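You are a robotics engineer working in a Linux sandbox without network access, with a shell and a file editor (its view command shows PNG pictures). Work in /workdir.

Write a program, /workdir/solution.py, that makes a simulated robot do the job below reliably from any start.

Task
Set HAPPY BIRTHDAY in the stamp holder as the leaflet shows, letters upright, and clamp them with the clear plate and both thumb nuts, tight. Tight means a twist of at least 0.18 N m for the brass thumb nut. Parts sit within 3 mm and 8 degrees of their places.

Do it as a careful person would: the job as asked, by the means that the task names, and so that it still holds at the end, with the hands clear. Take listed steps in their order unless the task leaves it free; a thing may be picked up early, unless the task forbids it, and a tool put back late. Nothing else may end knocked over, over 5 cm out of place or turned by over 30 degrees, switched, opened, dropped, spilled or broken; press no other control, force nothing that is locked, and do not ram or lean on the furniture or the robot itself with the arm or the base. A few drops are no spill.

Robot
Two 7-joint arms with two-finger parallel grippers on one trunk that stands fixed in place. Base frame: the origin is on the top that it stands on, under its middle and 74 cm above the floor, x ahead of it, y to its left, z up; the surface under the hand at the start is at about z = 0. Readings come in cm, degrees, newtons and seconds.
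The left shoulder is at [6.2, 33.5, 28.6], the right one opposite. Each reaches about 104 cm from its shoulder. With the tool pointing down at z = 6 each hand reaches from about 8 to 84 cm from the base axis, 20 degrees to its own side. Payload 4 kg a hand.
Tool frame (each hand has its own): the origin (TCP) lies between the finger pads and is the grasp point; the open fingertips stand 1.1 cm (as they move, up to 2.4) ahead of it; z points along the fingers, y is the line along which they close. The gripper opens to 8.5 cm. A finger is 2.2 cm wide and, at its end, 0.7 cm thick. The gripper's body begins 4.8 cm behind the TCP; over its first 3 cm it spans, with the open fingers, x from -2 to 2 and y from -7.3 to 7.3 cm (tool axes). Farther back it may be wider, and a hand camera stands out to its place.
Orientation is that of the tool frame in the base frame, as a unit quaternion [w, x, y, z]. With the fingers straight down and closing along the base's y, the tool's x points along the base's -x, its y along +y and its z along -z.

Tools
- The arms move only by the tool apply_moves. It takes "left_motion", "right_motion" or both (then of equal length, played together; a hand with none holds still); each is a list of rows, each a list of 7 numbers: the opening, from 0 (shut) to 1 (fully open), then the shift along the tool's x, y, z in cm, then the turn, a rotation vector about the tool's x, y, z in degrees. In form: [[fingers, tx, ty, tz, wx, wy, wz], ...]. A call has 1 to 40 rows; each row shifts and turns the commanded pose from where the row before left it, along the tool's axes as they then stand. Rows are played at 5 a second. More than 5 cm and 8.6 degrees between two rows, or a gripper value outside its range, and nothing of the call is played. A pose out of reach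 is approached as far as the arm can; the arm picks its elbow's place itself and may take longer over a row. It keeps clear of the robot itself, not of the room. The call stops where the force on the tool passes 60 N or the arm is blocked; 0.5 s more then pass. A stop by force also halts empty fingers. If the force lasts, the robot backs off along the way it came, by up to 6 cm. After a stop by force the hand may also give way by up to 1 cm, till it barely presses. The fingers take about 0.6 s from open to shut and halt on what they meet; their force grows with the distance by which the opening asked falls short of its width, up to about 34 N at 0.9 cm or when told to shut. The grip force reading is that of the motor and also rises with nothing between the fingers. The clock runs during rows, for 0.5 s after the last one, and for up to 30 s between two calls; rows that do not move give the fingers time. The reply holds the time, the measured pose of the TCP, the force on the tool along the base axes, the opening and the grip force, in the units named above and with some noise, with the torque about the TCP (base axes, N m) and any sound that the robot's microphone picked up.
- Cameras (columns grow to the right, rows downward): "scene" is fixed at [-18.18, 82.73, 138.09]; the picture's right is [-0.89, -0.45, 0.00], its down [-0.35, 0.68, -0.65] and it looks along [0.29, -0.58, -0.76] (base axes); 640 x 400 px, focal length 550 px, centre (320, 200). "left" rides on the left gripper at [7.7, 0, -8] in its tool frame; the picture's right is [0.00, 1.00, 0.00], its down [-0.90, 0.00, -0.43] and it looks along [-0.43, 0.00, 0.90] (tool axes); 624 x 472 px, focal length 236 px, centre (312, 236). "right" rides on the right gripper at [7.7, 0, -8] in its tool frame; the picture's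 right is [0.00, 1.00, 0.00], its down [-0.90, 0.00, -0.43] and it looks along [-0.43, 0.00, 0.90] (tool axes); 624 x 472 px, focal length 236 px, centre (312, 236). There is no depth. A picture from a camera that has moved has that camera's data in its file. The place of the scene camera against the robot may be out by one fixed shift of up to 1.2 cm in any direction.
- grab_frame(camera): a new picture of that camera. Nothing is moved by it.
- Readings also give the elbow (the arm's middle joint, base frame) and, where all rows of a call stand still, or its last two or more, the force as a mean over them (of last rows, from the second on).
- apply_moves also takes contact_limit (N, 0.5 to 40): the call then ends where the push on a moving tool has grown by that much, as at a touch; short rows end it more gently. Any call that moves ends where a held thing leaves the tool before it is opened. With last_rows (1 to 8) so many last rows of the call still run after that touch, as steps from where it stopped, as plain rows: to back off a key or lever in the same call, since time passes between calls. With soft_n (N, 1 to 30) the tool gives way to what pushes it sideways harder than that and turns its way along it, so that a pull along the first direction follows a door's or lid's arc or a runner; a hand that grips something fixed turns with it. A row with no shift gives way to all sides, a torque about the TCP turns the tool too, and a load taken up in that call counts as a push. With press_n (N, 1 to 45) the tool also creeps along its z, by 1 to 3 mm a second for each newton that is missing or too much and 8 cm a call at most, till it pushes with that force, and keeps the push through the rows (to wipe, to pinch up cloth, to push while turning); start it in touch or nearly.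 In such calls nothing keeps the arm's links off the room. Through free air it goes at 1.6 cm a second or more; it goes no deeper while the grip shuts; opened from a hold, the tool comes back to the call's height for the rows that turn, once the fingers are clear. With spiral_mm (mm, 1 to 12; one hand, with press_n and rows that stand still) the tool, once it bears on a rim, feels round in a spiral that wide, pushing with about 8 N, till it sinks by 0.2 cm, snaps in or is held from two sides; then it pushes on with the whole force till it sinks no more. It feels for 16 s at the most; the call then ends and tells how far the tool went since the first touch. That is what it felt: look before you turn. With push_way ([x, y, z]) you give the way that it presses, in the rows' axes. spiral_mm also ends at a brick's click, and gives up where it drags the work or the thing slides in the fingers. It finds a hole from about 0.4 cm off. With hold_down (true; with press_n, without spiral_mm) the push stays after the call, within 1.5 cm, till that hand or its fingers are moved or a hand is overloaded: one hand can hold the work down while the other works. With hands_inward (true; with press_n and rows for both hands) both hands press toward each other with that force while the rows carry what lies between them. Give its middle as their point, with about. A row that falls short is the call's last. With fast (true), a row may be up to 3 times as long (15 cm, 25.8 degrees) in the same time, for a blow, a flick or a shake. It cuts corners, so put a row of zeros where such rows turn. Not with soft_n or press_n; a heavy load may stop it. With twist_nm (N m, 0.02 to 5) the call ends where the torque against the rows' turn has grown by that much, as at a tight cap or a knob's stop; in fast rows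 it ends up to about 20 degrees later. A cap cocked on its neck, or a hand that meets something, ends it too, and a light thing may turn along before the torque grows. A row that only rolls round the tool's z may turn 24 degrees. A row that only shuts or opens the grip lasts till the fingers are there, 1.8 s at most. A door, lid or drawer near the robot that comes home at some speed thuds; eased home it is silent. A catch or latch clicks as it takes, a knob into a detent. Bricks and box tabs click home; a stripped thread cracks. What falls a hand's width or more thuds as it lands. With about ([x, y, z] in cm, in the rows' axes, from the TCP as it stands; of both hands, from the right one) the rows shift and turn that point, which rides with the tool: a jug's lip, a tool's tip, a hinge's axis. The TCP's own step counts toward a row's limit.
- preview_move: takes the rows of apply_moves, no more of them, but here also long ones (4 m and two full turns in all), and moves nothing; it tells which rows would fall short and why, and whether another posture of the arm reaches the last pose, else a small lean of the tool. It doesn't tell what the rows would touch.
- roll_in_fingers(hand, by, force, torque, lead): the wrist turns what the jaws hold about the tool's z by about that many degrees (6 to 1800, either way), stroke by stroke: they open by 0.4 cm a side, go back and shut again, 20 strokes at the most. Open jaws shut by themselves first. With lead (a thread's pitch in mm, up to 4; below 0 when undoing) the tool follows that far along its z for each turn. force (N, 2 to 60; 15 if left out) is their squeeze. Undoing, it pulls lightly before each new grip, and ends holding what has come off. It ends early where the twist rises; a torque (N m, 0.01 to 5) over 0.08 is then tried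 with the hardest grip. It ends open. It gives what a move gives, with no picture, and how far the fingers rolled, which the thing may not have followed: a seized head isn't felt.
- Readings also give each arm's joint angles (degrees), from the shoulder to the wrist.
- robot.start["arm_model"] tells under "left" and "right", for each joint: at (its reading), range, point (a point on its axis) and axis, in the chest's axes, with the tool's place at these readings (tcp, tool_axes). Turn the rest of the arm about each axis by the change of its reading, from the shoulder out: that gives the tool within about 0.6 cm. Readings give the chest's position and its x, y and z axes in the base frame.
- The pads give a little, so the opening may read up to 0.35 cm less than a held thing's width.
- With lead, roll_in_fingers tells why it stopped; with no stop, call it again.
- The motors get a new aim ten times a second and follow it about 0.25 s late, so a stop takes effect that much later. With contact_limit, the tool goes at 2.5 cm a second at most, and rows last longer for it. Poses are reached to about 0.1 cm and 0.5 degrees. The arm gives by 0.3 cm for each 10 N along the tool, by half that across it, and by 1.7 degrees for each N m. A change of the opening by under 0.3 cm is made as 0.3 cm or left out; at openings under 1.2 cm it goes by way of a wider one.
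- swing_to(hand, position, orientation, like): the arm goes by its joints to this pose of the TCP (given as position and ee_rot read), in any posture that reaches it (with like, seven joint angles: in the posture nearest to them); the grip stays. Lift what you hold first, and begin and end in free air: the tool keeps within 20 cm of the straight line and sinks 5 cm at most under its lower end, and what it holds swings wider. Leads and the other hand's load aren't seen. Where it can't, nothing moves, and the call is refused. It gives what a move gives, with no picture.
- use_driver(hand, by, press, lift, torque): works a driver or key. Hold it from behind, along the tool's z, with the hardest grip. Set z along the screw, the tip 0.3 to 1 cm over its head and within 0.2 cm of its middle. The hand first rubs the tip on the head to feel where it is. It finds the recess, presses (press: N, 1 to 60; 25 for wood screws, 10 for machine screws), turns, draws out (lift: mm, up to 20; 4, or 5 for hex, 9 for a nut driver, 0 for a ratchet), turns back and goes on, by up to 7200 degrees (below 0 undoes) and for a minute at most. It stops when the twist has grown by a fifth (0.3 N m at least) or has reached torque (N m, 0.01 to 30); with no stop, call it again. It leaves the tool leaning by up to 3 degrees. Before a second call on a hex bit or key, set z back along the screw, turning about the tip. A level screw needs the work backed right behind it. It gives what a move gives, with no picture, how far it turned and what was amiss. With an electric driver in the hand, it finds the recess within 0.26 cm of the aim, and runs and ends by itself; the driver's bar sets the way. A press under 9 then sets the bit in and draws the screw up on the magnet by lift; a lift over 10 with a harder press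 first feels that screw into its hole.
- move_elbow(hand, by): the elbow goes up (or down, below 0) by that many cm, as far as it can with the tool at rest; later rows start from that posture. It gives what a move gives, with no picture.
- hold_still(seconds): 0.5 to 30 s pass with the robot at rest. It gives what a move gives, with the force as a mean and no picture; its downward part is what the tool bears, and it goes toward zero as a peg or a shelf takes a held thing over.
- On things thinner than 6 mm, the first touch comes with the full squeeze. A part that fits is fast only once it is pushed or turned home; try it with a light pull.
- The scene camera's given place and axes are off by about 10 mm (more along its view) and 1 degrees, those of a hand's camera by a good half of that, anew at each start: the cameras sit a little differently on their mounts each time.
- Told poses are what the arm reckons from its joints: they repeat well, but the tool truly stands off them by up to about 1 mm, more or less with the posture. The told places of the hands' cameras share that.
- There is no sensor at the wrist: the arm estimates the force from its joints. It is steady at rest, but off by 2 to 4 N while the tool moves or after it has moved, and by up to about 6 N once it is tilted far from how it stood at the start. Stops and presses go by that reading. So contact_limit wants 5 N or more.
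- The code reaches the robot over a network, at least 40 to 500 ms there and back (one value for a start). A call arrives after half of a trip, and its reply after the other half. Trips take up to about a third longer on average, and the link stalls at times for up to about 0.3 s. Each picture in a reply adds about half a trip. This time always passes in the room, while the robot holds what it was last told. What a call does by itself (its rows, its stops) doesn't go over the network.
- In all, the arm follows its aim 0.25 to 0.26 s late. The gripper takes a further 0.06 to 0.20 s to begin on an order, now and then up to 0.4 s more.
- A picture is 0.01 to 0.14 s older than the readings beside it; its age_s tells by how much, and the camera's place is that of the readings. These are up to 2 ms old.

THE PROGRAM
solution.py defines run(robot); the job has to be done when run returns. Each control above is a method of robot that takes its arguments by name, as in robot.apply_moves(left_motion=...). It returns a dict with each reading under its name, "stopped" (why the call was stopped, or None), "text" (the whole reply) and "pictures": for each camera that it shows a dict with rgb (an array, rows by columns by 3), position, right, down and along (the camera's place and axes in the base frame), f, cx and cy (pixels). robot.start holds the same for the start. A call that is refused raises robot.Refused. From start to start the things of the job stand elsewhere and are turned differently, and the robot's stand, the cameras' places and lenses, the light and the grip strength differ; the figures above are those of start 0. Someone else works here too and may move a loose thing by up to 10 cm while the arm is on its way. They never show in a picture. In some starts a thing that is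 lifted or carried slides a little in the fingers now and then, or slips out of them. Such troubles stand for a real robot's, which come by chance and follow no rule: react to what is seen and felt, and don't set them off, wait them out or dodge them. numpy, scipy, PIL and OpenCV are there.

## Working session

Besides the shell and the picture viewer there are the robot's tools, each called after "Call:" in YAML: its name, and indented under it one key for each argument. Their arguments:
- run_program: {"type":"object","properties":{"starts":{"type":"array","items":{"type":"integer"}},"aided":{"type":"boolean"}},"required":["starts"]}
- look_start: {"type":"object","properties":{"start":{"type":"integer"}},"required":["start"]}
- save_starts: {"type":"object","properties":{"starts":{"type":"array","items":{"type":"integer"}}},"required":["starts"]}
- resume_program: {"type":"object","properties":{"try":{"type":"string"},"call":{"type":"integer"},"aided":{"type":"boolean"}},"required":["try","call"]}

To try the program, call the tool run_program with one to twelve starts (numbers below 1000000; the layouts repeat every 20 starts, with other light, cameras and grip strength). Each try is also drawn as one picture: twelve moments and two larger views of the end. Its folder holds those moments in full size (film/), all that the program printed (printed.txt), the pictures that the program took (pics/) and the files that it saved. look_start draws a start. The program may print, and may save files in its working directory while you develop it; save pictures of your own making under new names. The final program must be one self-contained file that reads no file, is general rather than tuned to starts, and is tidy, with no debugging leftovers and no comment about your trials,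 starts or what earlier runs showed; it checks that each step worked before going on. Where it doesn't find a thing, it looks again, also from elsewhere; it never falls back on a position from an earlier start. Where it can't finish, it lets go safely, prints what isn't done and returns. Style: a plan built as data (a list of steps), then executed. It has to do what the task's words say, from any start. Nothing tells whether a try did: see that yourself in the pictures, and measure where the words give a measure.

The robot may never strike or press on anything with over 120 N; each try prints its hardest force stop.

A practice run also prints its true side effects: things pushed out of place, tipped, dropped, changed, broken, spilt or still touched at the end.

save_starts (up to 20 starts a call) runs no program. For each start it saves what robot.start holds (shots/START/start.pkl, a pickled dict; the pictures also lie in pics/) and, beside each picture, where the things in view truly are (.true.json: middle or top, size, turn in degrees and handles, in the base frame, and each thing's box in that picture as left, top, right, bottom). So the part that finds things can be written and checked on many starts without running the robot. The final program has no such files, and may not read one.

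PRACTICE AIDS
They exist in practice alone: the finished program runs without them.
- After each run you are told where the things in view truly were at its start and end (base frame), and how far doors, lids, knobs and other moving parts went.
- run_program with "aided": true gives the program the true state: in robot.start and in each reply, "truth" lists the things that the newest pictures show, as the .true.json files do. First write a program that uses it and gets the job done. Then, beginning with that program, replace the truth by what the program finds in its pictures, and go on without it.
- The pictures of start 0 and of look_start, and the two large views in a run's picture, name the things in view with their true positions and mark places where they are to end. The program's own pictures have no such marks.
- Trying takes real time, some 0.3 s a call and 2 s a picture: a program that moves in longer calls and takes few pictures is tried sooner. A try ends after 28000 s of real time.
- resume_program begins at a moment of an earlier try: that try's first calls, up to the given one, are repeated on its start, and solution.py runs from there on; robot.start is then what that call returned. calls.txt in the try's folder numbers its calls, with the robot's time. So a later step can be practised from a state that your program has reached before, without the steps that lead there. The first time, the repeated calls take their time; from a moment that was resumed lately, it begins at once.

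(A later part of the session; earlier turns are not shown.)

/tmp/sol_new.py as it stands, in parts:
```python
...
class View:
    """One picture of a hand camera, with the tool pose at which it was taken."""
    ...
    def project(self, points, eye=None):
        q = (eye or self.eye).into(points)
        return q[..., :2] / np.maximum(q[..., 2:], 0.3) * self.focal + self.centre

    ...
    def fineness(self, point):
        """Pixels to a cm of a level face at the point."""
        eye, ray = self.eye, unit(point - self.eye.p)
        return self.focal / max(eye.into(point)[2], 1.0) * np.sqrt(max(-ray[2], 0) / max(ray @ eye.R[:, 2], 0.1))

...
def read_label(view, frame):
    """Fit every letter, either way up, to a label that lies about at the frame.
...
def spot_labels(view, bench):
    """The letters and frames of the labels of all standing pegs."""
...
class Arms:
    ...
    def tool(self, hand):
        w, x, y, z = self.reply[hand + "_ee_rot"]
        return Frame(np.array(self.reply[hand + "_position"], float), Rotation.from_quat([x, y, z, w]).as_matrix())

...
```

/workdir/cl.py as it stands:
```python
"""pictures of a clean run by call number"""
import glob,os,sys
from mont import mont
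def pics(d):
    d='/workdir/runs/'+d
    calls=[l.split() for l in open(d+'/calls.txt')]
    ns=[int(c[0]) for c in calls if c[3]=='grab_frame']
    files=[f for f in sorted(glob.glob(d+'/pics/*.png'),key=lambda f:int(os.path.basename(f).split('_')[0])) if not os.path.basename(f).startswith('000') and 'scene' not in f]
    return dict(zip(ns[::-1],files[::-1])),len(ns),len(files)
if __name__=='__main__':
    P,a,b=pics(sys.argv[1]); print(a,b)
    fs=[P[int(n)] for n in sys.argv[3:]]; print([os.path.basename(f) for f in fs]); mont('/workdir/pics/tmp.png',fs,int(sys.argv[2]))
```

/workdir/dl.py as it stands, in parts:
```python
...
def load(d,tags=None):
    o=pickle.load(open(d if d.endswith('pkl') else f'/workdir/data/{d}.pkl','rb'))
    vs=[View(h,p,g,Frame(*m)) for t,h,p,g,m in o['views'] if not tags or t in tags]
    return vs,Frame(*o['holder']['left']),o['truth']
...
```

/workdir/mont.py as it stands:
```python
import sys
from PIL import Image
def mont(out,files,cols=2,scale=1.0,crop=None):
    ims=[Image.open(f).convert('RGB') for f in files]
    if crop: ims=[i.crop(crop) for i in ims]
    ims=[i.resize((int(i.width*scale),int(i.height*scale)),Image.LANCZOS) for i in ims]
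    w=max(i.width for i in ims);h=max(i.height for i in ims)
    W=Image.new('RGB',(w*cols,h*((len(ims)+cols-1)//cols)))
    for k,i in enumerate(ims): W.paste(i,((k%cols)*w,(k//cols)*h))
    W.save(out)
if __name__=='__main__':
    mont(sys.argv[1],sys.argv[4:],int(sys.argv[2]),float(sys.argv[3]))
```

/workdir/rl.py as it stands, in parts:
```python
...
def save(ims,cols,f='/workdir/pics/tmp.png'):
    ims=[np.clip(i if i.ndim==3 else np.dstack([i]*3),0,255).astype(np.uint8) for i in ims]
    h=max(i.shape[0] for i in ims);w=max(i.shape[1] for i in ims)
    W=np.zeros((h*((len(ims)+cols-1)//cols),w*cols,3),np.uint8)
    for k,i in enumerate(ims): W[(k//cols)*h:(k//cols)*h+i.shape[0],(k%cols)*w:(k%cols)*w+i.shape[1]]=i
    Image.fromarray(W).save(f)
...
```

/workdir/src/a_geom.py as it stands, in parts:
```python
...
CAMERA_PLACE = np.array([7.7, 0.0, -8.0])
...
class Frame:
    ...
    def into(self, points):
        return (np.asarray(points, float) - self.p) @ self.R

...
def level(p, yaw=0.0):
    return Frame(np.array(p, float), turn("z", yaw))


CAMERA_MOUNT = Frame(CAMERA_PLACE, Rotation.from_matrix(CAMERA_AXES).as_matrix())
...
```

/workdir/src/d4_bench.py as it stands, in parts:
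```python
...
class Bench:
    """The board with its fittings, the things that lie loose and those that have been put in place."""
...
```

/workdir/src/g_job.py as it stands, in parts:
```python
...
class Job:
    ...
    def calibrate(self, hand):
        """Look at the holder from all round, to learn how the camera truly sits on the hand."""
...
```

Call:
run_program:
  starts: [7015,7024,7025,7026,7027,7028,7029,7030,7031,7032,7033,7034]

```text
start 7015: the program ran to its end; ended at 1102 s after 535 calls; force stops 0; side effects: none; picture: runs/033_start7015/film.png
truly, at the start (base frame, cm): letter h peg middle [37.0, 12.2, 3.5], turned -155.0 degrees; letter a peg middle [36.6, -42.3, 3.5], turned 78.0 degrees; letter p peg middle [27.6, -20.9, 3.5], turned 150.0 degrees; letter p peg middle [42.2, -40.0, 3.5], turned -87.0 degrees; letter y peg middle [38.6, 15.8, 3.5], turned -169.0 degrees; letter b peg middle [44.1, -13.0, 3.5], turned 87.0 degrees; letter i peg middle [43.7, 27.0, 3.5], turned -64.0 degrees; letter r peg middle [37.4, -21.7, 3.5], turned 125.0 degrees; letter t peg middle [27.5, 14.6, 3.7], turned -90.0 degrees; letter h peg middle [38.8, -38.5, 3.5], turned -66.0 degrees; letter d peg middle [28.2, 32.3, 3.5], turned 173.0 degrees; letter a peg middle [31.8, 11.5, 3.5], turned 92.0 degrees; letter y peg middle [37.5, -25.9, 3.5], turned 67.0 degrees; clamp plate middle [38.5, -7.0, 4.0], turned -90.0 degrees; brass thumb nut middle [45.5, -6.2, 2.4], turned -66.0 degrees; brass thumb nut middle [44.1, -26.1, 2.4], turned -126.0 degrees
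truly, at the end (base frame, cm): letter h peg middle [29.0, -3.0, 3.6], turned -91.0 degrees; letter a peg middle [29.0, -5.1, 3.6], turned -91.0 degrees; letter p peg middle [28.8, -9.1, 3.6], turned -91.0 degrees; letter p peg middle [28.9, -7.1, 3.6], turned -91.0 degrees; letter y peg middle [24.9, -14.0, 3.6], turned -91.0 degrees; letter b peg middle [25.3, 0.1, 3.6], turned -91.0 degrees; letter i peg middle [25.2, -1.9, 3.6], turned -91.0 degrees; letter r peg middle [25.2, -3.9, 3.6], turned -92.0 degrees; letter t peg middle [25.1, -5.9, 3.6], turned -91.0 degrees; letter h peg middle [25.1, -7.9, 3.6], turned -91.0 degrees; letter d peg middle [25.0, -10.0, 3.6], turned -91.0 degrees; letter a peg middle [25.0, -12.0, 3.6], turned -91.0 degrees; letter y peg middle [28.8, -11.1, 3.6], turned -91.0 degrees; clamp plate middle [27.0, -7.1, 7.2], turned -91.0 degrees; brass thumb nut middle [27.2, 2.8, 6.9], turned -172.0 degrees; brass thumb nut middle [26.8, -16.8, 6.9], turned -130.0 degrees
set letter 10, H: the right hand did not get where it was sent: stopped in row 3 (right hand): the held thing left the tool; the commanded pose is now the measured one
HAPPY BIRTHDAY is set and clamped.

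start 7024: the program ran to its end; ended at 1151 s after 492 calls; force stops 0; side effects: none; picture: runs/033_start7024/film.png
truly, at the start (base frame, cm): letter h peg middle [25.7, 16.8, 3.5], turned 95.0 degrees; letter a peg middle [42.6, -25.9, 3.5], turned 94.0 degrees; letter p peg middle [27.6, 11.8, 3.5], turned -68.0 degrees; letter p peg middle [34.1, -26.9, 3.5], turned -136.0 degrees; letter y peg middle [22.0, 32.8, 3.5], turned 54.0 degrees; letter b peg middle [28.5, -16.1, 3.5], turned 89.0 degrees; letter i peg middle [32.9, 37.0, 3.5], turned 171.0 degrees; letter r peg middle [32.0, -19.8, 3.5], turned 178.0 degrees; letter t peg middle [38.0, 11.7, 3.5], turned -44.0 degrees; letter h peg middle [38.3, -37.0, 3.5], turned -161.0 degrees; letter d peg middle [25.4, 30.3, 3.5], turned -70.0 degrees; letter a peg middle [28.3, 5.3, 3.5], turned 105.0 degrees; letter y peg middle [39.0, -13.3, 3.5], turned 36.0 degrees; clamp plate middle [33.5, -2.0, 4.0], turned -90.0 degrees; brass thumb nut middle [33.5, 16.0, 2.4], turned 75.0 degrees; brass thumb nut middle [40.4, -8.1, 2.4], turned -97.0 degrees
truly, at the end (base frame, cm): letter h peg middle [20.1, -2.9, 3.6], turned -90.0 degrees; letter a peg middle [23.8, 0.1, 3.6], turned -90.0 degrees; letter p peg middle [23.9, -1.9, 3.6], turned -90.0 degrees; letter p peg middle [23.9, -4.1, 3.6], turned -90.0 degrees; letter y peg middle [20.0, -9.0, 3.6], turned -90.0 degrees; letter b peg middle [20.0, 5.1, 3.6], turned -90.0 degrees; letter i peg middle [20.0, 3.1, 3.6], turned 90.0 degrees; letter r peg middle [20.0, 1.1, 3.6], turned -90.0 degrees; letter t peg middle [20.1, -0.9, 3.6], turned -90.0 degrees; letter h peg middle [23.9, 2.1, 3.6], turned -90.0 degrees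; letter d peg middle [20.0, -5.0, 3.6], turned -90.0 degrees; letter a peg middle [20.0, -7.0, 3.6], turned -90.0 degrees; letter y peg middle [23.9, -6.1, 3.6], turned -90.0 degrees; clamp plate middle [22.0, -1.9, 7.2], turned -90.0 degrees; brass thumb nut middle [21.9, -11.8, 7.0], turned 121.0 degrees; brass thumb nut middle [22.0, 7.8, 6.9], turned 133.0 degrees
HAPPY BIRTHDAY is set and clamped.

start 7025: the program ran to its end; ended at 1019 s after 543 calls; force stops 0; side effects: none; picture: runs/033_start7025/film.png
truly, at the start (base frame, cm): letter h peg middle [41.1, 27.7, 3.5], turned -149.0 degrees; letter a peg middle [49.9, -16.6, 2.0], turned -179.0 degrees; letter p peg middle [43.8, 10.1, 3.5], turned -127.0 degrees; letter p peg middle [26.3, -27.8, 3.5], turned -121.0 degrees; letter y peg middle [37.6, 40.7, 3.5], turned 158.0 degrees; letter b peg middle [46.2, -1.1, 3.5], turned -128.0 degrees; letter i peg middle [40.9, 38.8, 3.5], turned -33.0 degrees; letter r peg middle [33.7, -5.5, 3.5], turned -54.0 degrees; letter t peg middle [26.1, 21.7, 3.5], turned 8.0 degrees; letter h peg middle [40.8, -16.1, 3.5], turned 25.0 degrees; letter d peg middle [43.7, 33.6, 3.5], turned -151.0 degrees; letter a peg middle [44.4, 13.6, 3.5], turned 156.0 degrees; letter y peg middle [27.5, -9.0, 3.7], turned -90.0 degrees; clamp plate middle [38.5, 8.0, 4.0], turned -90.0 degrees; brass thumb nut middle [46.9, 24.6, 2.4], turned -167.0 degrees; brass thumb nut middle [46.8, -12.4, 2.4], turned -154.0 degrees
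truly, at the end (base frame, cm): letter h peg middle [25.0, 7.1, 3.6], turned -91.0 degrees; letter a peg middle [24.9, 3.0, 3.6], turned -91.0 degrees; letter p peg middle [28.9, 8.0, 3.6], turned -91.0 degrees; letter p peg middle [28.9, 6.0, 3.6], turned -91.0 degrees; letter y peg middle [24.9, 1.0, 3.6], turned -91.0 degrees; letter b peg middle [25.1, 15.1, 3.6], turned -91.0 degrees; letter i peg middle [25.1, 13.1, 3.6], turned -91.0 degrees; letter r peg middle [25.0, 11.1, 3.6], turned -91.0 degrees; letter t peg middle [25.0, 9.1, 3.6], turned -91.0 degrees; letter h peg middle [28.9, 12.1, 3.6], turned -91.0 degrees; letter d peg middle [25.0, 5.0, 3.6], turned -91.0 degrees; letter a peg middle [28.9, 10.0, 3.6], turned -91.0 degrees; letter y peg middle [28.8, 4.0, 3.6], turned -91.0 degrees; clamp plate middle [26.9, 8.1, 7.2], turned -91.0 degrees; brass thumb nut middle [27.1, 17.8, 6.9], turned 70.0 degrees; brass thumb nut middle [26.8, -1.8, 6.9], turned -128.0 degrees
run the right nut down onto the plate: the nut is no longer where it was seen
run the right nut down onto the plate: the nut or its neighbours have been moved
HAPPY BIRTHDAY is set and clamped.

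start 7026: the program ran to its end; ended at 1044 s after 548 calls; force stops 0; side effects: none; picture: runs/033_start7026/film.png
truly, at the start (base frame, cm): letter h peg middle [33.1, 0.6, 3.5], turned -44.0 degrees; letter a peg middle [47.3, -22.5, 3.5], turned 16.0 degrees; letter p peg middle [45.2, 14.6, 3.5], turned 29.0 degrees; letter p peg middle [29.5, -33.0, 3.5], turned -30.0 degrees; letter y peg middle [31.5, 34.4, 2.3], turned -169.0 degrees; letter b peg middle [27.5, -18.6, 3.7], turned -90.0 degrees; letter i peg middle [25.6, 36.5, 3.5], turned 87.0 degrees; letter r peg middle [32.9, 8.8, 3.5], turned -94.0 degrees; letter t peg middle [44.8, 1.8, 3.5], turned 120.0 degrees; letter h peg middle [48.5, -10.5, 3.5], turned 57.0 degrees; letter d peg middle [37.6, 33.4, 3.5], turned -19.0 degrees; letter a peg middle [46.2, 23.9, 3.5], turned 163.0 degrees; letter y peg middle [43.6, -8.0, 3.5], turned -16.0 degrees; clamp plate middle [38.5, 3.0, 4.0], turned -90.0 degrees; brass thumb nut middle [43.5, 18.5, 2.4], turned 94.0 degrees; brass thumb nut middle [38.6, -17.2, 2.4], turned -179.0 degrees
truly, at the end (base frame, cm): letter h peg middle [29.0, 7.0, 3.6], turned -91.0 degrees; letter a peg middle [24.9, -2.0, 3.6], turned -91.0 degrees; letter p peg middle [28.9, 3.0, 3.6], turned -91.0 degrees; letter p peg middle [28.9, 0.9, 3.6], turned -91.0 degrees; letter y peg middle [24.9, -4.0, 3.6], turned -91.0 degrees; letter b peg middle [25.2, 10.1, 3.6], turned -91.0 degrees; letter i peg middle [25.2, 8.1, 3.6], turned -91.0 degrees; letter r peg middle [25.2, 6.1, 3.6], turned -91.0 degrees; letter t peg middle [25.0, 4.1, 3.6], turned -91.0 degrees; letter h peg middle [25.0, 2.1, 3.6], turned -91.0 degrees; letter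 d peg middle [25.0, 0.0, 3.6], turned -91.0 degrees; letter a peg middle [29.0, 5.0, 3.6], turned -91.0 degrees; letter y peg middle [28.9, -1.1, 3.6], turned -91.0 degrees; clamp plate middle [26.9, 3.0, 7.2], turned -92.0 degrees; brass thumb nut middle [27.2, 12.8, 6.9], turned -2.0 degrees; brass thumb nut middle [26.8, -6.8, 6.9], turned 167.0 degrees
set letter 13, Y: the fingers did not close on the fallen peg
HAPPY BIRTHDAY is set and clamped.

start 7027: the program ran to its end; ended at 993 s after 512 calls; force stops 0; side effects: none; picture: runs/033_start7027/film.png
truly, at the start (base frame, cm): letter h peg middle [40.9, 17.2, 3.5], turned -80.0 degrees; letter a peg middle [26.7, -26.2, 3.5], turned -173.0 degrees; letter p peg middle [33.3, 13.2, 3.5], turned -26.0 degrees; letter p peg middle [25.4, -38.4, 3.5], turned 30.0 degrees; letter y peg middle [40.1, 25.9, 3.5], turned -95.0 degrees; letter b peg middle [26.1, -22.5, 3.5], turned -117.0 degrees; letter i peg middle [22.7, 35.9, 3.5], turned -96.0 degrees; letter r peg middle [24.5, -16.2, 3.5], turned -32.0 degrees; letter t peg middle [27.7, 11.6, 3.5], turned 48.0 degrees; letter h peg middle [43.6, -25.4, 3.5], turned -170.0 degrees; letter d peg middle [26.1, 37.3, 3.5], turned -91.0 degrees; letter a peg middle [28.0, -9.7, 3.5], turned -12.0 degrees; letter y peg middle [32.8, -19.4, 3.5], turned 19.0 degrees; clamp plate middle [33.5, -2.0, 4.0], turned -90.0 degrees; brass thumb nut middle [41.8, 0.6, 2.4], turned 125.0 degrees; brass thumb nut middle [39.7, -11.9, 2.4], turned 34.0 degrees
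truly, at the end (base frame, cm): letter h peg middle [24.0, 1.9, 3.6], turned -91.0 degrees; letter a peg middle [20.0, -7.0, 3.6], turned -91.0 degrees; letter p peg middle [23.9, -2.0, 3.6], turned -91.0 degrees; letter p peg middle [23.9, -4.0, 3.6], turned -91.0 degrees; letter y peg middle [23.9, -6.0, 3.6], turned -91.0 degrees; letter b peg middle [20.2, 5.0, 3.6], turned -91.0 degrees; letter i peg middle [20.2, 3.1, 3.6], turned -91.0 degrees; letter r peg middle [20.1, 1.1, 3.6], turned -91.0 degrees; letter t peg middle [20.0, -1.0, 3.6], turned -91.0 degrees; letter h peg middle [20.0, -2.9, 3.6], turned -91.0 degrees; letter d peg middle [20.0, -4.9, 3.6], turned -91.0 degrees; letter a peg middle [24.0, 0.0, 3.6], turned -91.0 degrees; letter y peg middle [19.9, -9.0, 3.6], turned -91.0 degrees; clamp plate middle [21.9, -2.0, 7.2], turned -91.0 degrees; brass thumb nut middle [22.2, 7.8, 6.9], turned 37.0 degrees; brass thumb nut middle [21.8, -11.8, 6.9], turned 27.0 degrees
set letter 6, B: the right hand did not get where it was sent: stopped in row 1 (right hand): the held thing left the tool; the commanded pose is now the measured one
run the left nut down onto the plate: the nut is no longer where it was seen
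HAPPY BIRTHDAY is set and clamped.

start 7028: the program ran to its end; ended at 376 s after 203 calls; force stops 0; side effects: none; picture: runs/033_start7028/film.png
truly, at the start (base frame, cm): letter h peg middle [38.6, 24.4, 3.5], turned 81.0 degrees; letter p peg middle [34.5, 20.4, 3.5], turned -138.0 degrees; letter p peg middle [33.2, -24.9, 3.5], turned -95.0 degrees; letter y peg middle [32.7, 27.1, 3.5], turned 36.0 degrees; letter b peg middle [28.0, -10.7, 3.5], turned 160.0 degrees; letter i peg middle [31.7, 36.6, 3.5], turned 94.0 degrees; letter r peg middle [41.4, 4.3, 3.5], turned 82.0 degrees; letter t peg middle [39.2, 17.2, 3.5], turned -54.0 degrees; letter h peg middle [35.2, -28.5, 3.5], turned -81.0 degrees; letter d peg middle [37.8, 37.3, 3.5], turned 107.0 degrees; letter a peg middle [29.5, 20.0, 3.7], turned -90.0 degrees; letter y peg middle [40.3, -14.8, 3.5], turned 3.0 degrees; clamp plate middle [33.5, 3.0, 4.0], turned -90.0 degrees; brass thumb nut middle [41.9, 9.6, 2.4], turned 135.0 degrees; brass thumb nut middle [36.5, -16.0, 2.4], turned -90.0 degrees; letter stamp leaflet middle [56.3, -5.4, 13.3], turned -92.0 degrees
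truly, at the end (base frame, cm): letter h peg middle [20.1, 2.0, 3.6], turned -90.0 degrees; letter a peg middle [26.6, -33.3, 3.5], turned -80.0 degrees; letter p peg middle [23.8, 2.9, 3.6], turned -91.0 degrees; letter p peg middle [23.9, 1.0, 3.6], turned -90.0 degrees; letter y peg middle [23.9, -1.1, 3.6], turned -90.0 degrees; letter b peg middle [20.1, 9.9, 3.6], turned -90.0 degrees; letter i peg middle [20.1, 7.9, 3.6], turned -90.0 degrees; letter r peg middle [20.0, 5.9, 3.6], turned -90.0 degrees; letter t peg middle [20.1, 4.0, 3.6], turned -90.0 degrees; letter h peg middle [23.8, 7.0, 3.6], turned -90.0 degrees; letter d peg middle [20.1, -0.1, 3.6], turned -90.0 degrees; letter a peg middle [23.8, 5.0, 3.6], turned -90.0 degrees; letter y peg middle [40.3, -14.8, 3.5], turned 3.0 degrees; clamp plate middle [33.5, 3.0, 4.0], turned -90.0 degrees; brass thumb nut middle [41.9, 9.6, 2.4], turned 135.0 degrees; brass thumb nut middle [36.5, -16.0, 2.4], turned -90.0 degrees
set letter 12, A: there was no room to grasp the E
set letter 12, A: there was no room to grasp the E
set letter 12, A: there was no room to grasp the E
set letter 12, A: there was no room to grasp the E
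set letter 12, A: there was no room to grasp the E
set letter 12, A: there was no room to grasp the E
set letter 12, A: there was no room to grasp the E
set letter 12, A: there was no room to grasp the E
set letter 12, A: there was no room to grasp the E
set letter 12, A: there was no room to grasp the E
set letter 12, A: there was no room to grasp the E
set letter 12, A: there was no room to grasp the E
Not done: set letter 12, A; set letter 13, Y; check the text; lay the plate over the studs; run the left nut down onto the plate; run the right nut down onto the plate; tighten the left nut; tighten the right nut; re-tighten the left nut; re-tighten the right nut; take the hands clear

start 7029: the program ran to its end; ended at 956 s after 443 calls; force stops 0; side effects: none; picture: runs/033_start7029/film.png
truly, at the start (base frame, cm): letter h peg middle [41.4, 17.9, 3.5], turned 29.0 degrees; letter a peg middle [43.3, -10.5, 3.5], turned 148.0 degrees; letter p peg middle [40.5, 3.5, 3.5], turned 151.0 degrees; letter p peg middle [36.0, -39.0, 3.5], turned -117.0 degrees; letter y peg middle [32.5, 20.5, 3.5], turned -74.0 degrees; letter b peg middle [39.8, -3.2, 3.5], turned 99.0 degrees; letter i peg middle [36.3, 35.5, 3.5], turned -161.0 degrees; letter r peg middle [27.1, -17.0, 3.5], turned 2.0 degrees; letter t peg middle [40.6, 13.4, 3.5], turned -51.0 degrees; letter h peg middle [26.2, -29.4, 3.5], turned -90.0 degrees; letter d peg middle [38.4, 28.3, 3.5], turned -40.0 degrees; letter a peg middle [28.3, -6.8, 3.5], turned -22.0 degrees; letter y peg middle [41.5, -18.7, 3.5], turned 75.0 degrees; clamp plate middle [33.5, -2.0, 4.0], turned -90.0 degrees; brass thumb nut middle [36.5, 17.0, 2.4], turned -90.0 degrees; brass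 thumb nut middle [33.6, -22.1, 2.4], turned -135.0 degrees
truly, at the end (base frame, cm): letter h peg middle [20.0, -3.1, 3.6], turned -90.0 degrees; letter a peg middle [20.0, -7.1, 3.6], turned -90.0 degrees; letter p peg middle [23.9, -2.1, 3.6], turned -90.0 degrees; letter p peg middle [23.8, -4.1, 3.6], turned -90.0 degrees; letter y peg middle [23.8, -6.1, 3.6], turned -90.0 degrees; letter b peg middle [20.0, 5.0, 3.6], turned -90.0 degrees; letter i peg middle [20.0, 3.0, 3.6], turned 90.0 degrees; letter r peg middle [20.0, 1.0, 3.6], turned -90.0 degrees; letter t peg middle [20.0, -1.1, 3.6], turned -90.0 degrees; letter h peg middle [23.9, 1.9, 3.6], turned -90.0 degrees; letter d peg middle [20.0, -5.1, 3.6], turned -90.0 degrees; letter a peg middle [23.8, -0.1, 3.6], turned -90.0 degrees; letter y peg middle [20.0, -9.1, 3.6], turned -90.0 degrees; clamp plate middle [21.9, -2.0, 7.2], turned -90.0 degrees; brass thumb nut middle [21.9, 7.8, 6.9], turned 146.0 degrees; brass thumb nut middle [21.9, -11.8, 7.0], turned -63.0 degrees
HAPPY BIRTHDAY is set and clamped.

start 7030: the program ran to its end; ended at 1089 s after 459 calls; force stops 0; side effects: none; picture: runs/033_start7030/film.png
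truly, at the start (base frame, cm): letter h peg middle [45.9, 15.3, 3.5], turned -160.0 degrees; letter a peg middle [45.6, -20.5, 3.5], turned 67.0 degrees; letter p peg middle [31.4, 18.1, 3.5], turned 84.0 degrees; letter p peg middle [37.9, -31.0, 3.5], turned 154.0 degrees; letter y peg middle [47.8, 19.2, 3.5], turned -171.0 degrees; letter b peg middle [27.5, -14.0, 3.7], turned -177.0 degrees; letter i peg middle [48.5, 30.2, 3.5], turned 45.0 degrees; letter r peg middle [41.5, -17.6, 3.5], turned 177.0 degrees; letter t peg middle [38.0, 17.9, 3.5], turned 159.0 degrees; letter h peg middle [25.7, -30.8, 3.5], turned 55.0 degrees; letter d peg middle [38.1, 29.7, 3.5], turned 134.0 degrees; letter a peg middle [45.7, -8.3, 3.5], turned -63.0 degrees; letter y peg middle [38.5, -13.6, 3.5], turned 156.0 degrees; clamp plate middle [38.5, 3.0, 4.0], turned -90.0 degrees; brass thumb nut middle [46.8, -0.6, 2.4], turned -119.0 degrees; brass thumb nut middle [45.6, 5.6, 2.4], turned -31.0 degrees
truly, at the end (base frame, cm): letter h peg middle [28.9, 6.9, 3.6], turned -90.0 degrees; letter a peg middle [25.0, -2.1, 3.6], turned -90.0 degrees; letter p peg middle [28.9, 0.9, 3.6], turned -90.0 degrees; letter p peg middle [28.9, 2.9, 3.6], turned -90.0 degrees; letter y peg middle [24.9, -4.1, 3.6], turned -90.0 degrees; letter b peg middle [25.1, 10.0, 3.6], turned -90.0 degrees; letter i peg middle [25.0, 8.0, 3.6], turned -90.0 degrees; letter r peg middle [25.0, 6.0, 3.6], turned -90.0 degrees; letter t peg middle [25.0, 4.0, 3.6], turned -90.0 degrees; letter h peg middle [25.0, 1.9, 3.6], turned -90.0 degrees; letter d peg middle [25.0, -0.1, 3.6], turned -90.0 degrees; letter a peg middle [28.9, 4.9, 3.6], turned -90.0 degrees; letter y peg middle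 [28.8, -1.1, 3.6], turned -90.0 degrees; clamp plate middle [26.8, 3.0, 7.2], turned -90.0 degrees; brass thumb nut middle [26.9, -6.8, 6.9], turned -108.0 degrees; brass thumb nut middle [27.0, 12.8, 6.9], turned -112.0 degrees
HAPPY BIRTHDAY is set and clamped.

start 7031: the program ran to its end; ended at 1074 s after 503 calls; force stops 0; side effects: none; picture: runs/033_start7031/film.png
truly, at the start (base frame, cm): letter h peg middle [32.9, 11.3, 3.5], turned 174.0 degrees; letter a peg middle [37.5, -38.4, 3.5], turned -131.0 degrees; letter p peg middle [26.4, 11.7, 2.3], turned -171.0 degrees; letter p peg middle [25.9, -35.0, 3.5], turned 39.0 degrees; letter y peg middle [35.6, 27.8, 3.5], turned 13.0 degrees; letter b peg middle [41.6, -15.0, 3.5], turned 105.0 degrees; letter i peg middle [35.6, 35.9, 3.5], turned 145.0 degrees; letter r peg middle [41.9, -5.9, 3.5], turned 62.0 degrees; letter t peg middle [36.9, 17.0, 3.5], turned 69.0 degrees; letter h peg middle [37.3, -26.8, 3.5], turned -161.0 degrees; letter d peg middle [26.8, 37.8, 3.5], turned -5.0 degrees; letter a peg middle [41.4, 5.6, 3.5], turned 33.0 degrees; letter y peg middle [25.7, -22.2, 3.5], turned 137.0 degrees; clamp plate middle [33.5, -2.0, 4.0], turned -90.0 degrees; brass thumb nut middle [41.3, 14.0, 2.4], turned 79.0 degrees; brass thumb nut middle [33.4, -20.4, 2.4], turned 28.0 degrees
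truly, at the end (base frame, cm): letter h peg middle [24.0, 2.0, 3.6], turned -91.0 degrees; letter a peg middle [24.0, -0.1, 3.6], turned -91.0 degrees; letter p peg middle [23.9, -4.0, 3.6], turned -91.0 degrees; letter p peg middle [23.9, -2.0, 3.6], turned -91.0 degrees; letter y peg middle [23.9, -6.1, 3.6], turned -91.0 degrees; letter b peg middle [20.2, 5.1, 3.6], turned -91.0 degrees; letter i peg middle [20.1, 3.1, 3.6], turned 89.0 degrees; letter r peg middle [20.1, 1.1, 3.6], turned -91.0 degrees; letter t peg middle [20.1, -0.9, 3.6], turned -91.0 degrees; letter h peg middle [20.0, -2.9, 3.6], turned -91.0 degrees; letter d peg middle [20.1, -5.0, 3.6], turned -91.0 degrees; letter a peg middle [20.0, -7.0, 3.6], turned -91.0 degrees; letter y peg middle [20.0, -9.0, 3.6], turned -91.0 degrees; clamp plate middle [22.0, -2.1, 7.2], turned -91.0 degrees; brass thumb nut middle [22.1, 7.8, 6.9], turned -5.0 degrees; brass thumb nut middle [21.8, -11.8, 6.9], turned -5.0 degrees
run the left nut down onto the plate: the nut is no longer where it was seen
run the left nut down onto the plate: the nut or its neighbours have been moved
HAPPY BIRTHDAY is set and clamped.

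start 7032: the program ran to its end; ended at 932 s after 486 calls; force stops 0; side effects: none; picture: runs/033_start7032/film.png
truly, at the start (base frame, cm): letter h peg middle [50.8, 18.0, 3.5], turned 69.0 degrees; letter a peg middle [47.1, -36.0, 3.5], turned -101.0 degrees; letter p peg middle [40.8, 11.4, 3.5], turned -169.0 degrees; letter p peg middle [52.8, -5.9, 3.5], turned 121.0 degrees; letter y peg middle [44.1, 33.1, 3.5], turned 41.0 degrees; letter b peg middle [42.8, -23.1, 3.5], turned 110.0 degrees; letter i peg middle [45.4, 20.2, 3.5], turned 91.0 degrees; letter r peg middle [49.4, -2.6, 3.5], turned 3.0 degrees; letter t peg middle [38.2, -2.2, 3.5], turned -160.0 degrees; letter h peg middle [44.4, -28.6, 3.5], turned 172.0 degrees; letter d peg middle [31.2, 36.3, 3.5], turned -96.0 degrees; letter a peg middle [49.2, 14.6, 3.5], turned -28.0 degrees; letter y peg middle [48.7, -12.6, 3.5], turned 65.0 degrees; clamp plate middle [43.5, -2.0, 4.0], turned -90.0 degrees; brass thumb nut middle [49.8, 6.9, 2.4], turned -171.0 degrees; brass thumb nut middle [49.7, -21.6, 2.4], turned -63.0 degrees
truly, at the end (base frame, cm): letter h peg middle [34.0, 2.0, 3.6], turned -91.0 degrees; letter a peg middle [34.0, -0.1, 3.6], turned -91.0 degrees; letter p peg middle [33.9, -4.0, 3.6], turned -91.0 degrees; letter p peg middle [34.0, -2.0, 3.6], turned -91.0 degrees; letter y peg middle [33.9, -6.0, 3.6], turned -91.0 degrees; letter b peg middle [30.3, 5.1, 3.6], turned -91.0 degrees; letter i peg middle [30.3, 3.1, 3.6], turned 89.0 degrees; letter r peg middle [30.1, 1.1, 3.6], turned -91.0 degrees; letter t peg middle [30.1, -0.9, 3.6], turned -91.0 degrees; letter h peg middle [30.0, -2.9, 3.6], turned -91.0 degrees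; letter d peg middle [30.0, -4.9, 3.6], turned -91.0 degrees; letter a peg middle [29.9, -7.0, 3.6], turned -91.0 degrees; letter y peg middle [29.9, -9.0, 3.6], turned -91.0 degrees; clamp plate middle [31.9, -2.0, 7.2], turned -91.0 degrees; brass thumb nut middle [32.2, 7.8, 6.9], turned 93.0 degrees; brass thumb nut middle [31.8, -11.8, 6.9], turned -97.0 degrees
set letter 8, R: the R is no longer where it was seen
HAPPY BIRTHDAY is set and clamped.

start 7033: the program ran to its end; ended at 1037 s after 464 calls; force stops 0; side effects: none; picture: runs/033_start7033/film.png
truly, at the start (base frame, cm): letter h peg middle [33.7, 18.2, 3.5], turned 18.0 degrees; letter a peg middle [24.2, -32.0, 3.5], turned -170.0 degrees; letter p peg middle [22.5, 20.0, 3.7], turned -90.0 degrees; letter p peg middle [34.1, -27.6, 3.5], turned 64.0 degrees; letter y peg middle [30.0, 42.7, 3.5], turned 15.0 degrees; letter b peg middle [41.6, -2.5, 3.5], turned -123.0 degrees; letter i peg middle [22.2, 37.2, 3.5], turned 170.0 degrees; letter r peg middle [41.9, -12.1, 3.5], turned 174.0 degrees; letter t peg middle [26.0, 18.5, 3.5], turned 2.0 degrees; letter h peg middle [37.8, -23.3, 3.5], turned -121.0 degrees; letter d peg middle [35.5, 39.9, 3.5], turned -154.0 degrees; letter a peg middle [39.7, 24.8, 3.5], turned 110.0 degrees; letter y peg middle [22.5, -14.0, 3.7], turned -90.0 degrees; clamp plate middle [33.5, 3.0, 4.0], turned -90.0 degrees; brass thumb nut middle [41.7, 9.0, 2.4], turned -115.0 degrees; brass thumb nut middle [40.4, 2.5, 2.4], turned 172.0 degrees
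truly, at the end (base frame, cm): letter h peg middle [24.0, 7.0, 3.6], turned -90.0 degrees; letter a peg middle [20.0, -2.0, 3.6], turned -90.0 degrees; letter p peg middle [24.0, 1.0, 3.6], turned -91.0 degrees; letter p peg middle [24.0, 3.0, 3.6], turned -91.0 degrees; letter y peg middle [20.0, -4.0, 3.6], turned -91.0 degrees; letter b peg middle [20.2, 10.1, 3.6], turned -90.0 degrees; letter i peg middle [20.1, 8.1, 3.6], turned -90.0 degrees; letter r peg middle [20.1, 6.1, 3.6], turned -90.0 degrees; letter t peg middle [20.1, 4.1, 3.6], turned -90.0 degrees; letter h peg middle [20.1, 2.0, 3.6], turned -90.0 degrees; letter d peg middle [20.1, 0.0, 3.6], turned -90.0 degrees; letter a peg middle [24.0, 5.1, 3.6], turned -90.0 degrees; letter y peg middle [23.8, -1.0, 3.6], turned -90.0 degrees; clamp plate middle [21.9, 2.9, 7.2], turned -90.0 degrees; brass thumb nut middle [21.9, -6.8, 6.9], turned -118.0 degrees; brass thumb nut middle [22.1, 12.8, 6.9], turned 91.0 degrees
HAPPY BIRTHDAY is set and clamped.

start 7034: the program ran to its end; ended at 1000 s after 454 calls; force stops 0; side effects: none; picture: runs/033_start7034/film.png
truly, at the start (base frame, cm): letter h peg middle [45.1, 15.1, 3.5], turned -154.0 degrees; letter a peg middle [41.9, -27.7, 3.5], turned 170.0 degrees; letter p peg middle [32.7, 13.3, 3.5], turned -178.0 degrees; letter p peg middle [41.9, -31.9, 3.5], turned 48.0 degrees; letter y peg middle [31.3, 42.6, 3.5], turned -10.0 degrees; letter b peg middle [30.0, -10.3, 3.5], turned -83.0 degrees; letter i peg middle [31.7, 32.8, 3.5], turned 37.0 degrees; letter r peg middle [43.2, -12.6, 3.5], turned 3.0 degrees; letter t peg middle [46.0, 19.2, 3.5], turned 69.0 degrees; letter h peg middle [30.2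, -33.4, 3.5], turned 176.0 degrees; letter d peg middle [46.0, 26.1, 3.5], turned 24.0 degrees; letter a peg middle [31.3, 21.8, 3.5], turned 47.0 degrees; letter y peg middle [44.1, -6.1, 3.5], turned 17.0 degrees; clamp plate middle [38.5, 3.0, 4.0], turned -90.0 degrees; brass thumb nut middle [46.9, 7.2, 2.4], turned -91.0 degrees; brass thumb nut middle [30.8, -16.5, 2.4], turned 17.0 degrees
truly, at the end (base frame, cm): letter h peg middle [29.0, 7.0, 3.6], turned -91.0 degrees; letter a peg middle [29.0, 5.0, 3.6], turned -91.0 degrees; letter p peg middle [29.0, 2.9, 3.6], turned -91.0 degrees; letter p peg middle [28.9, 0.9, 3.6], turned -91.0 degrees; letter y peg middle [25.0, -4.0, 3.6], turned -91.0 degrees; letter r peg middle [25.2, 6.1, 3.6], turned -91.0 degrees; letter t peg middle [25.2, 4.1, 3.6], turned -91.0 degrees; letter h peg middle [25.1, 2.0, 3.6], turned -91.0 degrees; letter d peg middle [25.0, 0.0, 3.6], turned -91.0 degrees; letter a peg middle [25.0, -2.0, 3.6], turned -91.0 degrees; letter y peg middle [28.8, -1.1, 3.6], turned -91.0 degrees; clamp plate middle [27.1, 2.9, 7.2], turned -91.0 degrees; brass thumb nut middle [27.2, 12.8, 6.9], turned -167.0 degrees; brass thumb nut middle [26.8, -6.8, 6.9], turned -7.0 degrees; letter n peg middle [27.5, -27.8, 3.7], turned -90.0 degrees; letter k peg middle [34.5, -18.6, 3.7], turned -90.0 degrees
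HAPPY BIRTHDAY is set and clamped.
```

```bash
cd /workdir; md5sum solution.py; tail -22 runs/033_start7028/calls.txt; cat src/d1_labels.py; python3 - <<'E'
import cl
P,_,_=cl.pics('033_start7028'); print(sorted(P)[-12:])
E
```

```text
62f9c814dfb8b4ae5620cd1346d44b95  solution.py
182 300.9 s apply_moves
183 302.2 s apply_moves
184 303.8 s apply_moves
185 310.0 s apply_moves
186 310.2 s grab_frame
187 314.6 s apply_moves
188 315.7 s apply_moves
189 317.3 s apply_moves
190 317.6 s grab_frame
191 318.1 s preview_move
192 322.7 s apply_moves
193 323.0 s grab_frame
194 325.5 s apply_moves
195 326.8 s apply_moves
196 328.4 s apply_moves
197 335.2 s apply_moves
198 335.4 s grab_frame
199 339.3 s apply_moves
200 340.8 s apply_moves
201 342.3 s apply_moves
202 342.5 s grab_frame
203 375.9 s apply_moves


# ---------------------------------------------------------------- the pegs' labels

# The letters' strokes in mm from the label's middle, as (right, up); E, K and N are spare pegs.
STROKE_WIDTH, LETTER_HEIGHT = 2.1, 11.2
STEM, RIGHT_STEM = [(-1.7, -5.6), (-1.7, 5.6)], [(1.7, -5.6), (1.7, 5.6)]
GLYPHS = {
    "A": [[(-1.95, -5.6), (-0.85, 5.6), (0.85, 5.6), (1.95, -5.6)], [(-1.6, -2.9), (1.6, -2.9)]],
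    "B": [STEM, [(-1.7, 4.9), (0.9, 4.7), (1.5, 3.8), (1.5, 1.9), (0.7, 0.6), (-1.7, 0.5)],
          [(0.7, 0.6), (1.7, -0.9), (1.7, -3.5), (0.9, -4.7), (-1.7, -4.8)]],
    "D": [STEM, [(-1.7, 4.9), (0.9, 4.7), (1.6, 3.5), (1.6, -3.6), (0.9, -4.7), (-1.7, -4.9)]],
    "E": [[(1.2, 4.6), (-1.2, 4.6), (-1.2, -4.6), (1.3, -4.6)], [(-1.2, -5.6), (-1.2, 5.6)], [(-1.2, 0.1), (1.1, 0.1)]],
    "H": [STEM, RIGHT_STEM, [(-1.7, 0.4), (1.7, 0.4)]],
    "I": [[(0.0, -5.6), (0.0, 5.6)]],
    "K": [STEM, [(1.7, 5.6), (0.3, 0.3), (1.9, -5.6)]],
    "N": [STEM, RIGHT_STEM, [(-1.7, 5.6), (1.7, -5.6)]],
    "P": [STEM, [(-1.7, 4.9), (0.7, 4.7), (1.5, 3.4), (1.5, 1.0), (0.9, -0.1), (-1.7, -0.2)]],
    "R": [STEM, [(-1.7, 4.7), (0.9, 4.7), (1.5, 3.8), (1.5, 1.6), (0.6, 0.5), (-1.7, 0.6)],
          [(0.6, 0.5), (1.5, -0.9), (1.5, -5.6)]],
    "T": [[(0.0, -5.6), (0.0, 5.6)], [(-1.5, 4.6), (1.5, 4.6)]],
    "Y": [[(-1.8, 5.6), (0.0, -1.6), (1.8, 5.6)], [(0.0, -1.6), (0.0, -5.6)]]}
LETTERS = "".join(GLYPHS)
LABEL_STEP = 0.05
LABEL_MISFIT, KNOWN_MISFIT, HELD_MISFIT = 0.32, 0.42, 0.62
LABEL_GRID = np.stack(np.meshgrid(np.arange(13, -14, -1), np.arange(11, -12, -1), [0], indexing="ij"),
                      -1)[:, :, 0] * LABEL_STEP


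def draw_glyph(letter, blur):
    """The ink of a letter on the label's grid."""
    ink = np.zeros((200, 200), np.uint8)
    for stroke in GLYPHS[letter]:
        points = np.round((99.5 + np.multiply(stroke, (10, -10))) * 16).astype(np.int32)
        cv2.polylines(ink, [points], False, 255, round(STROKE_WIDTH * 10) - 1, cv2.LINE_AA, shift=4)
    ink[np.abs(np.arange(200) - 99.5) > LETTER_HEIGHT * 5] = 0
    return sample(cv2.GaussianBlur(ink / 255.0, (0, 0), blur * 100), 99.5 - LABEL_GRID[..., 1::-1] * 100)


@functools.lru_cache(maxsize=None)
def label_models(blur):
    """For each letter, the ways in which a picture of its label may vary: ink, paper and shading,
    sharpness, and small shifts and turns. Gives these and their least squares inverses."""
    x, y = LABEL_GRID[..., 0], LABEL_GRID[..., 1]
    models = []
    for letter in LETTERS:
        ink = draw_glyph(letter, blur)
        dx, dy = np.gradient(ink, -LABEL_STEP)
        models.append([-ink, np.ones_like(x), dx, dy, x * dy - y * dx, x, y, ink - draw_glyph(letter, blur * 1.4)])
    models = np.array(models).reshape(len(LETTERS), 8, -1).transpose(0, 2, 1)
    return models, np.linalg.pinv(models)


def read_label(view, frame):
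    """Fit every letter, either way up, to a label that lies about at the frame.
    Gives the best letter, its frame and how ill it fits."""
    blur = np.clip(0.62 * view.eye.into(frame.p)[2] / view.focal, 0.02, 0.1)
    models, inverses = label_models(round(float(blur), 2))
    grid = (LABEL_GRID[..., 0] + 1j * LABEL_GRID[..., 1]).ravel()
    centre = np.zeros((2, len(LETTERS), 1), complex)
    top = centre + np.array([1, -1])[:, None, None]
    for _ in range(7):
        flat = centre + top * grid
        values = sample(view.grey, view.project(frame.out(np.stack([flat.real, flat.imag, 0 * flat.real], -1))))
        fit = inverses @ values[..., None]
        ink = np.maximum(fit[:, :, 0], 1.0)
        centre += top * (np.clip(fit[:, :, 2] / ink, -0.1, 0.1) + 1j * np.clip(fit[:, :, 3] / ink, -0.1, 0.1))
        top = top * np.exp(1j * np.clip(fit[:, :, 4] / ink, -0.15, 0.15))
    limits = np.array([9, 9, 0, 0, 0, 0.15, 0.15, 2.0])[:, None] * ink[..., None]
    fit = np.clip(fit, -limits, limits)
    misfit = (values - (models @ fit)[..., 0]).std(-1) / np.maximum(values.std(-1), 1.0)
    misfit[(ink[..., 0] < 0.45 * fit[:, :, 1, 0]) | (np.abs(centre[..., 0]) > 0.5)] = 1.0
    best = np.unravel_index(misfit.argmin(), misfit.shape)
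    centre, top = centre[best][0], top[best][0]
    return LETTERS[best[1]], frame @ level([centre.real, centre.imag, 0], np.degrees(np.angle(top))), misfit[best]


def stands_out(view, frame):
    """Whether a square of a label's size is paler there than what lies around it."""
    along = np.linspace(-0.4, 0.4, 5)
    sides = [[(s * far, t, 0) if axis else (t, s * far, 0) for t in along]
             for far, axis in ((0.52, 0), (0.97, 0), (0.97, 1)) for s in (1, -1)]
    blue = sample(view.rgb[..., 2], view.project(frame.out(sides))).mean(1)
    return blue[2:].min() < 0.62 * blue[:2].min() and blue[2:].mean() < 0.85 * blue[:2].min()


def spot_labels(view, bench):
    """The letters and frames of the labels of all standing pegs."""
    scale, half = 8, (21.0, 21.0)
    plane = level([*view.eye.p[:2], bench.board + PEG_SIZE[2]])
    flat, seen = view.patch(view.rgb.mean(2), plane, half, scale)
    ticks = (5 - np.arange(11)) / scale
    grid = np.stack(np.meshgrid(ticks, ticks, indexing="ij"), -1)
    yaws, scores = np.arange(0, 180, 15.0), []
    for yaw in yaws:
        along, across = np.abs(grid @ turn("z", yaw)[:2, :2]).transpose(2, 0, 1)
        bar = np.clip((0.6 - along) * 6, 0, 1) * np.clip((0.33 - across) * 4, 0, 1)
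        paper = (np.maximum(along, across) < 0.7) * (1 - bar)
        light, dark = (cv2.filter2D(flat, -1, (k / k.sum()).astype(np.float32)) for k in (paper, bar))
        margin = (np.maximum(along, across) < 0.66) & (across > 0.45)
        margins = cv2.erode(flat, margin.astype(np.uint8), borderType=cv2.BORDER_REPLICATE)
        scores.append((np.minimum(light, 1.25 * margins) - dark) / (light + 15))
    best = np.max(scores, 0) * cv2.erode(seen.astype(np.float32), np.ones((9, 9)))
    found = []
    for row, column in peaks(best, 0.17, 9):
        p = plane.out([half[0] - (row + 0.5) / scale, half[1] - (column + 0.5) / scale, 0])
        frame = level(view.hit(view.project(p), bench.floor(p) + PEG_SIZE[2]),
                      yaws[np.argmax([score[row, column] for score in scores])])
        if view.faces(frame.p) and stands_out(view, frame):
            letter, frame, misfit = read_label(view, frame)
            if misfit < LABEL_MISFIT:
                found.append((letter, frame))
    return found
[157, 162, 166, 169, 174, 178, 181, 186, 190, 193, 198, 202]
```

View /workdir/runs/033_start7028/film.png

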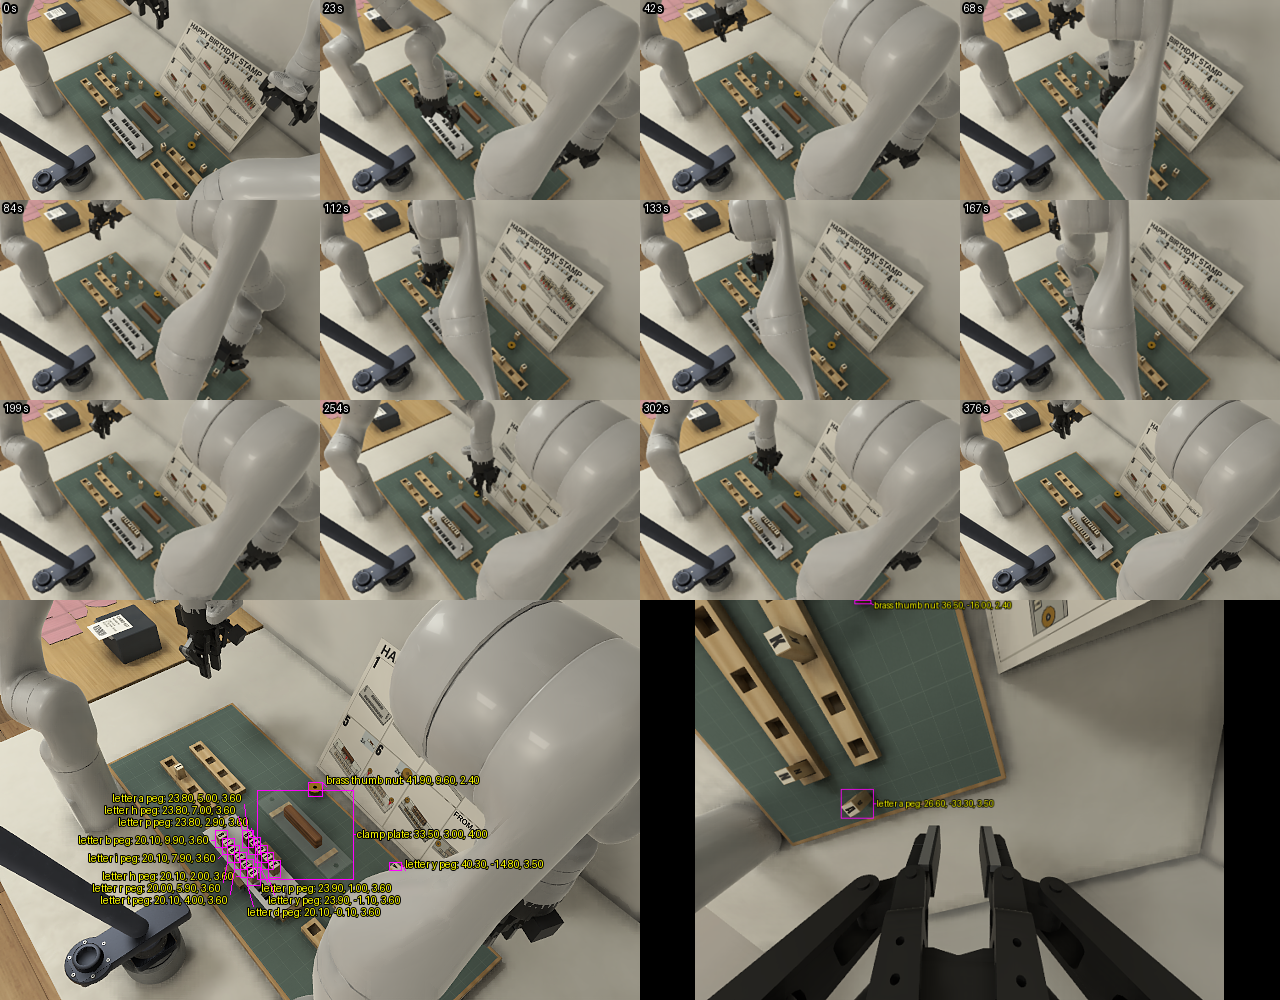

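```bash
cd /workdir && cat > t_7028.py <<'E'
from rl import *
import cl
P,_,_=cl.pics('033_start7028')
def V(n,gap,mount=CAMERA_MOUNT):
    f=P[n]; j=json.load(open(f[:-3]+'json')); j['rgb']=np.array(Image.open(f).convert('RGB')); return View(f.split('_')[-1][:-4],j,gap,mount)
ns=sorted(P)
mount,H=calibrate([V(n,8.5) for n in ns[1:6]],level((22,3,3.2),0)); print(mount.p-CAMERA_PLACE,H.p,H.yaw)
if __name__=='__main__':
  b=Bench(H); ims=[]
  for n,g in ((186,1.5),(193,2.5),(198,1.5)):
    v=V(n,g,mount); print(n,v.hand,v.tool.p.round(1))
    im=cv2.resize(v.rgb,None,fx=2,fy=2)
    for l,f in spot_labels(v,b):
        print('  ',l,H.into(f.p).round(2),round(f.yaw),'%.2f'%read_label(v,f)[2],'fine %.1f'%v.fineness(f.p))
        cv2.putText(im,l,tuple((2*v.project(f.p)).astype(int).tolist()),0,0.6,(255,0,255),2)
    ims.append(im)
  save([ims[1][:600],ims[2][:600]],1)
E
OMP_NUM_THREADS=1 python3 t_7028.py
```

```text
[ 0.14713559 -0.64916357 -0.46133525] [22.01747597  2.96635129  3.18748958] -0.10078908814157783
186 left [20.2  1.3 10.8]
   A [1.89 1.92 2.45] -1 0.20 fine 12.2
   P [ 1.88 -0.2   2.45] 0 0.16 fine 13.2
   P [ 1.94 -2.11  2.45] 0 0.14 fine 14.3
   Y [ 1.92 -4.14  2.45] 0 0.16 fine 15.6
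   B [-1.85  6.88  2.45] 0 0.22 fine 10.2
193 left [37.8 37.6  9.7]
   D [15.72 34.37  2.3 ] -163 0.17 fine 14.5
198 left [20.1 -0.6 10.9]
   P [ 1.88 -0.16  2.45] -1 0.16 fine 12.2
   P [ 1.93 -2.1   2.45] 0 0.14 fine 13.2
   Y [ 1.91 -4.12  2.45] -1 0.15 fine 14.3
   R [-1.97  2.84  2.45] -1 0.19 fine 10.9
```

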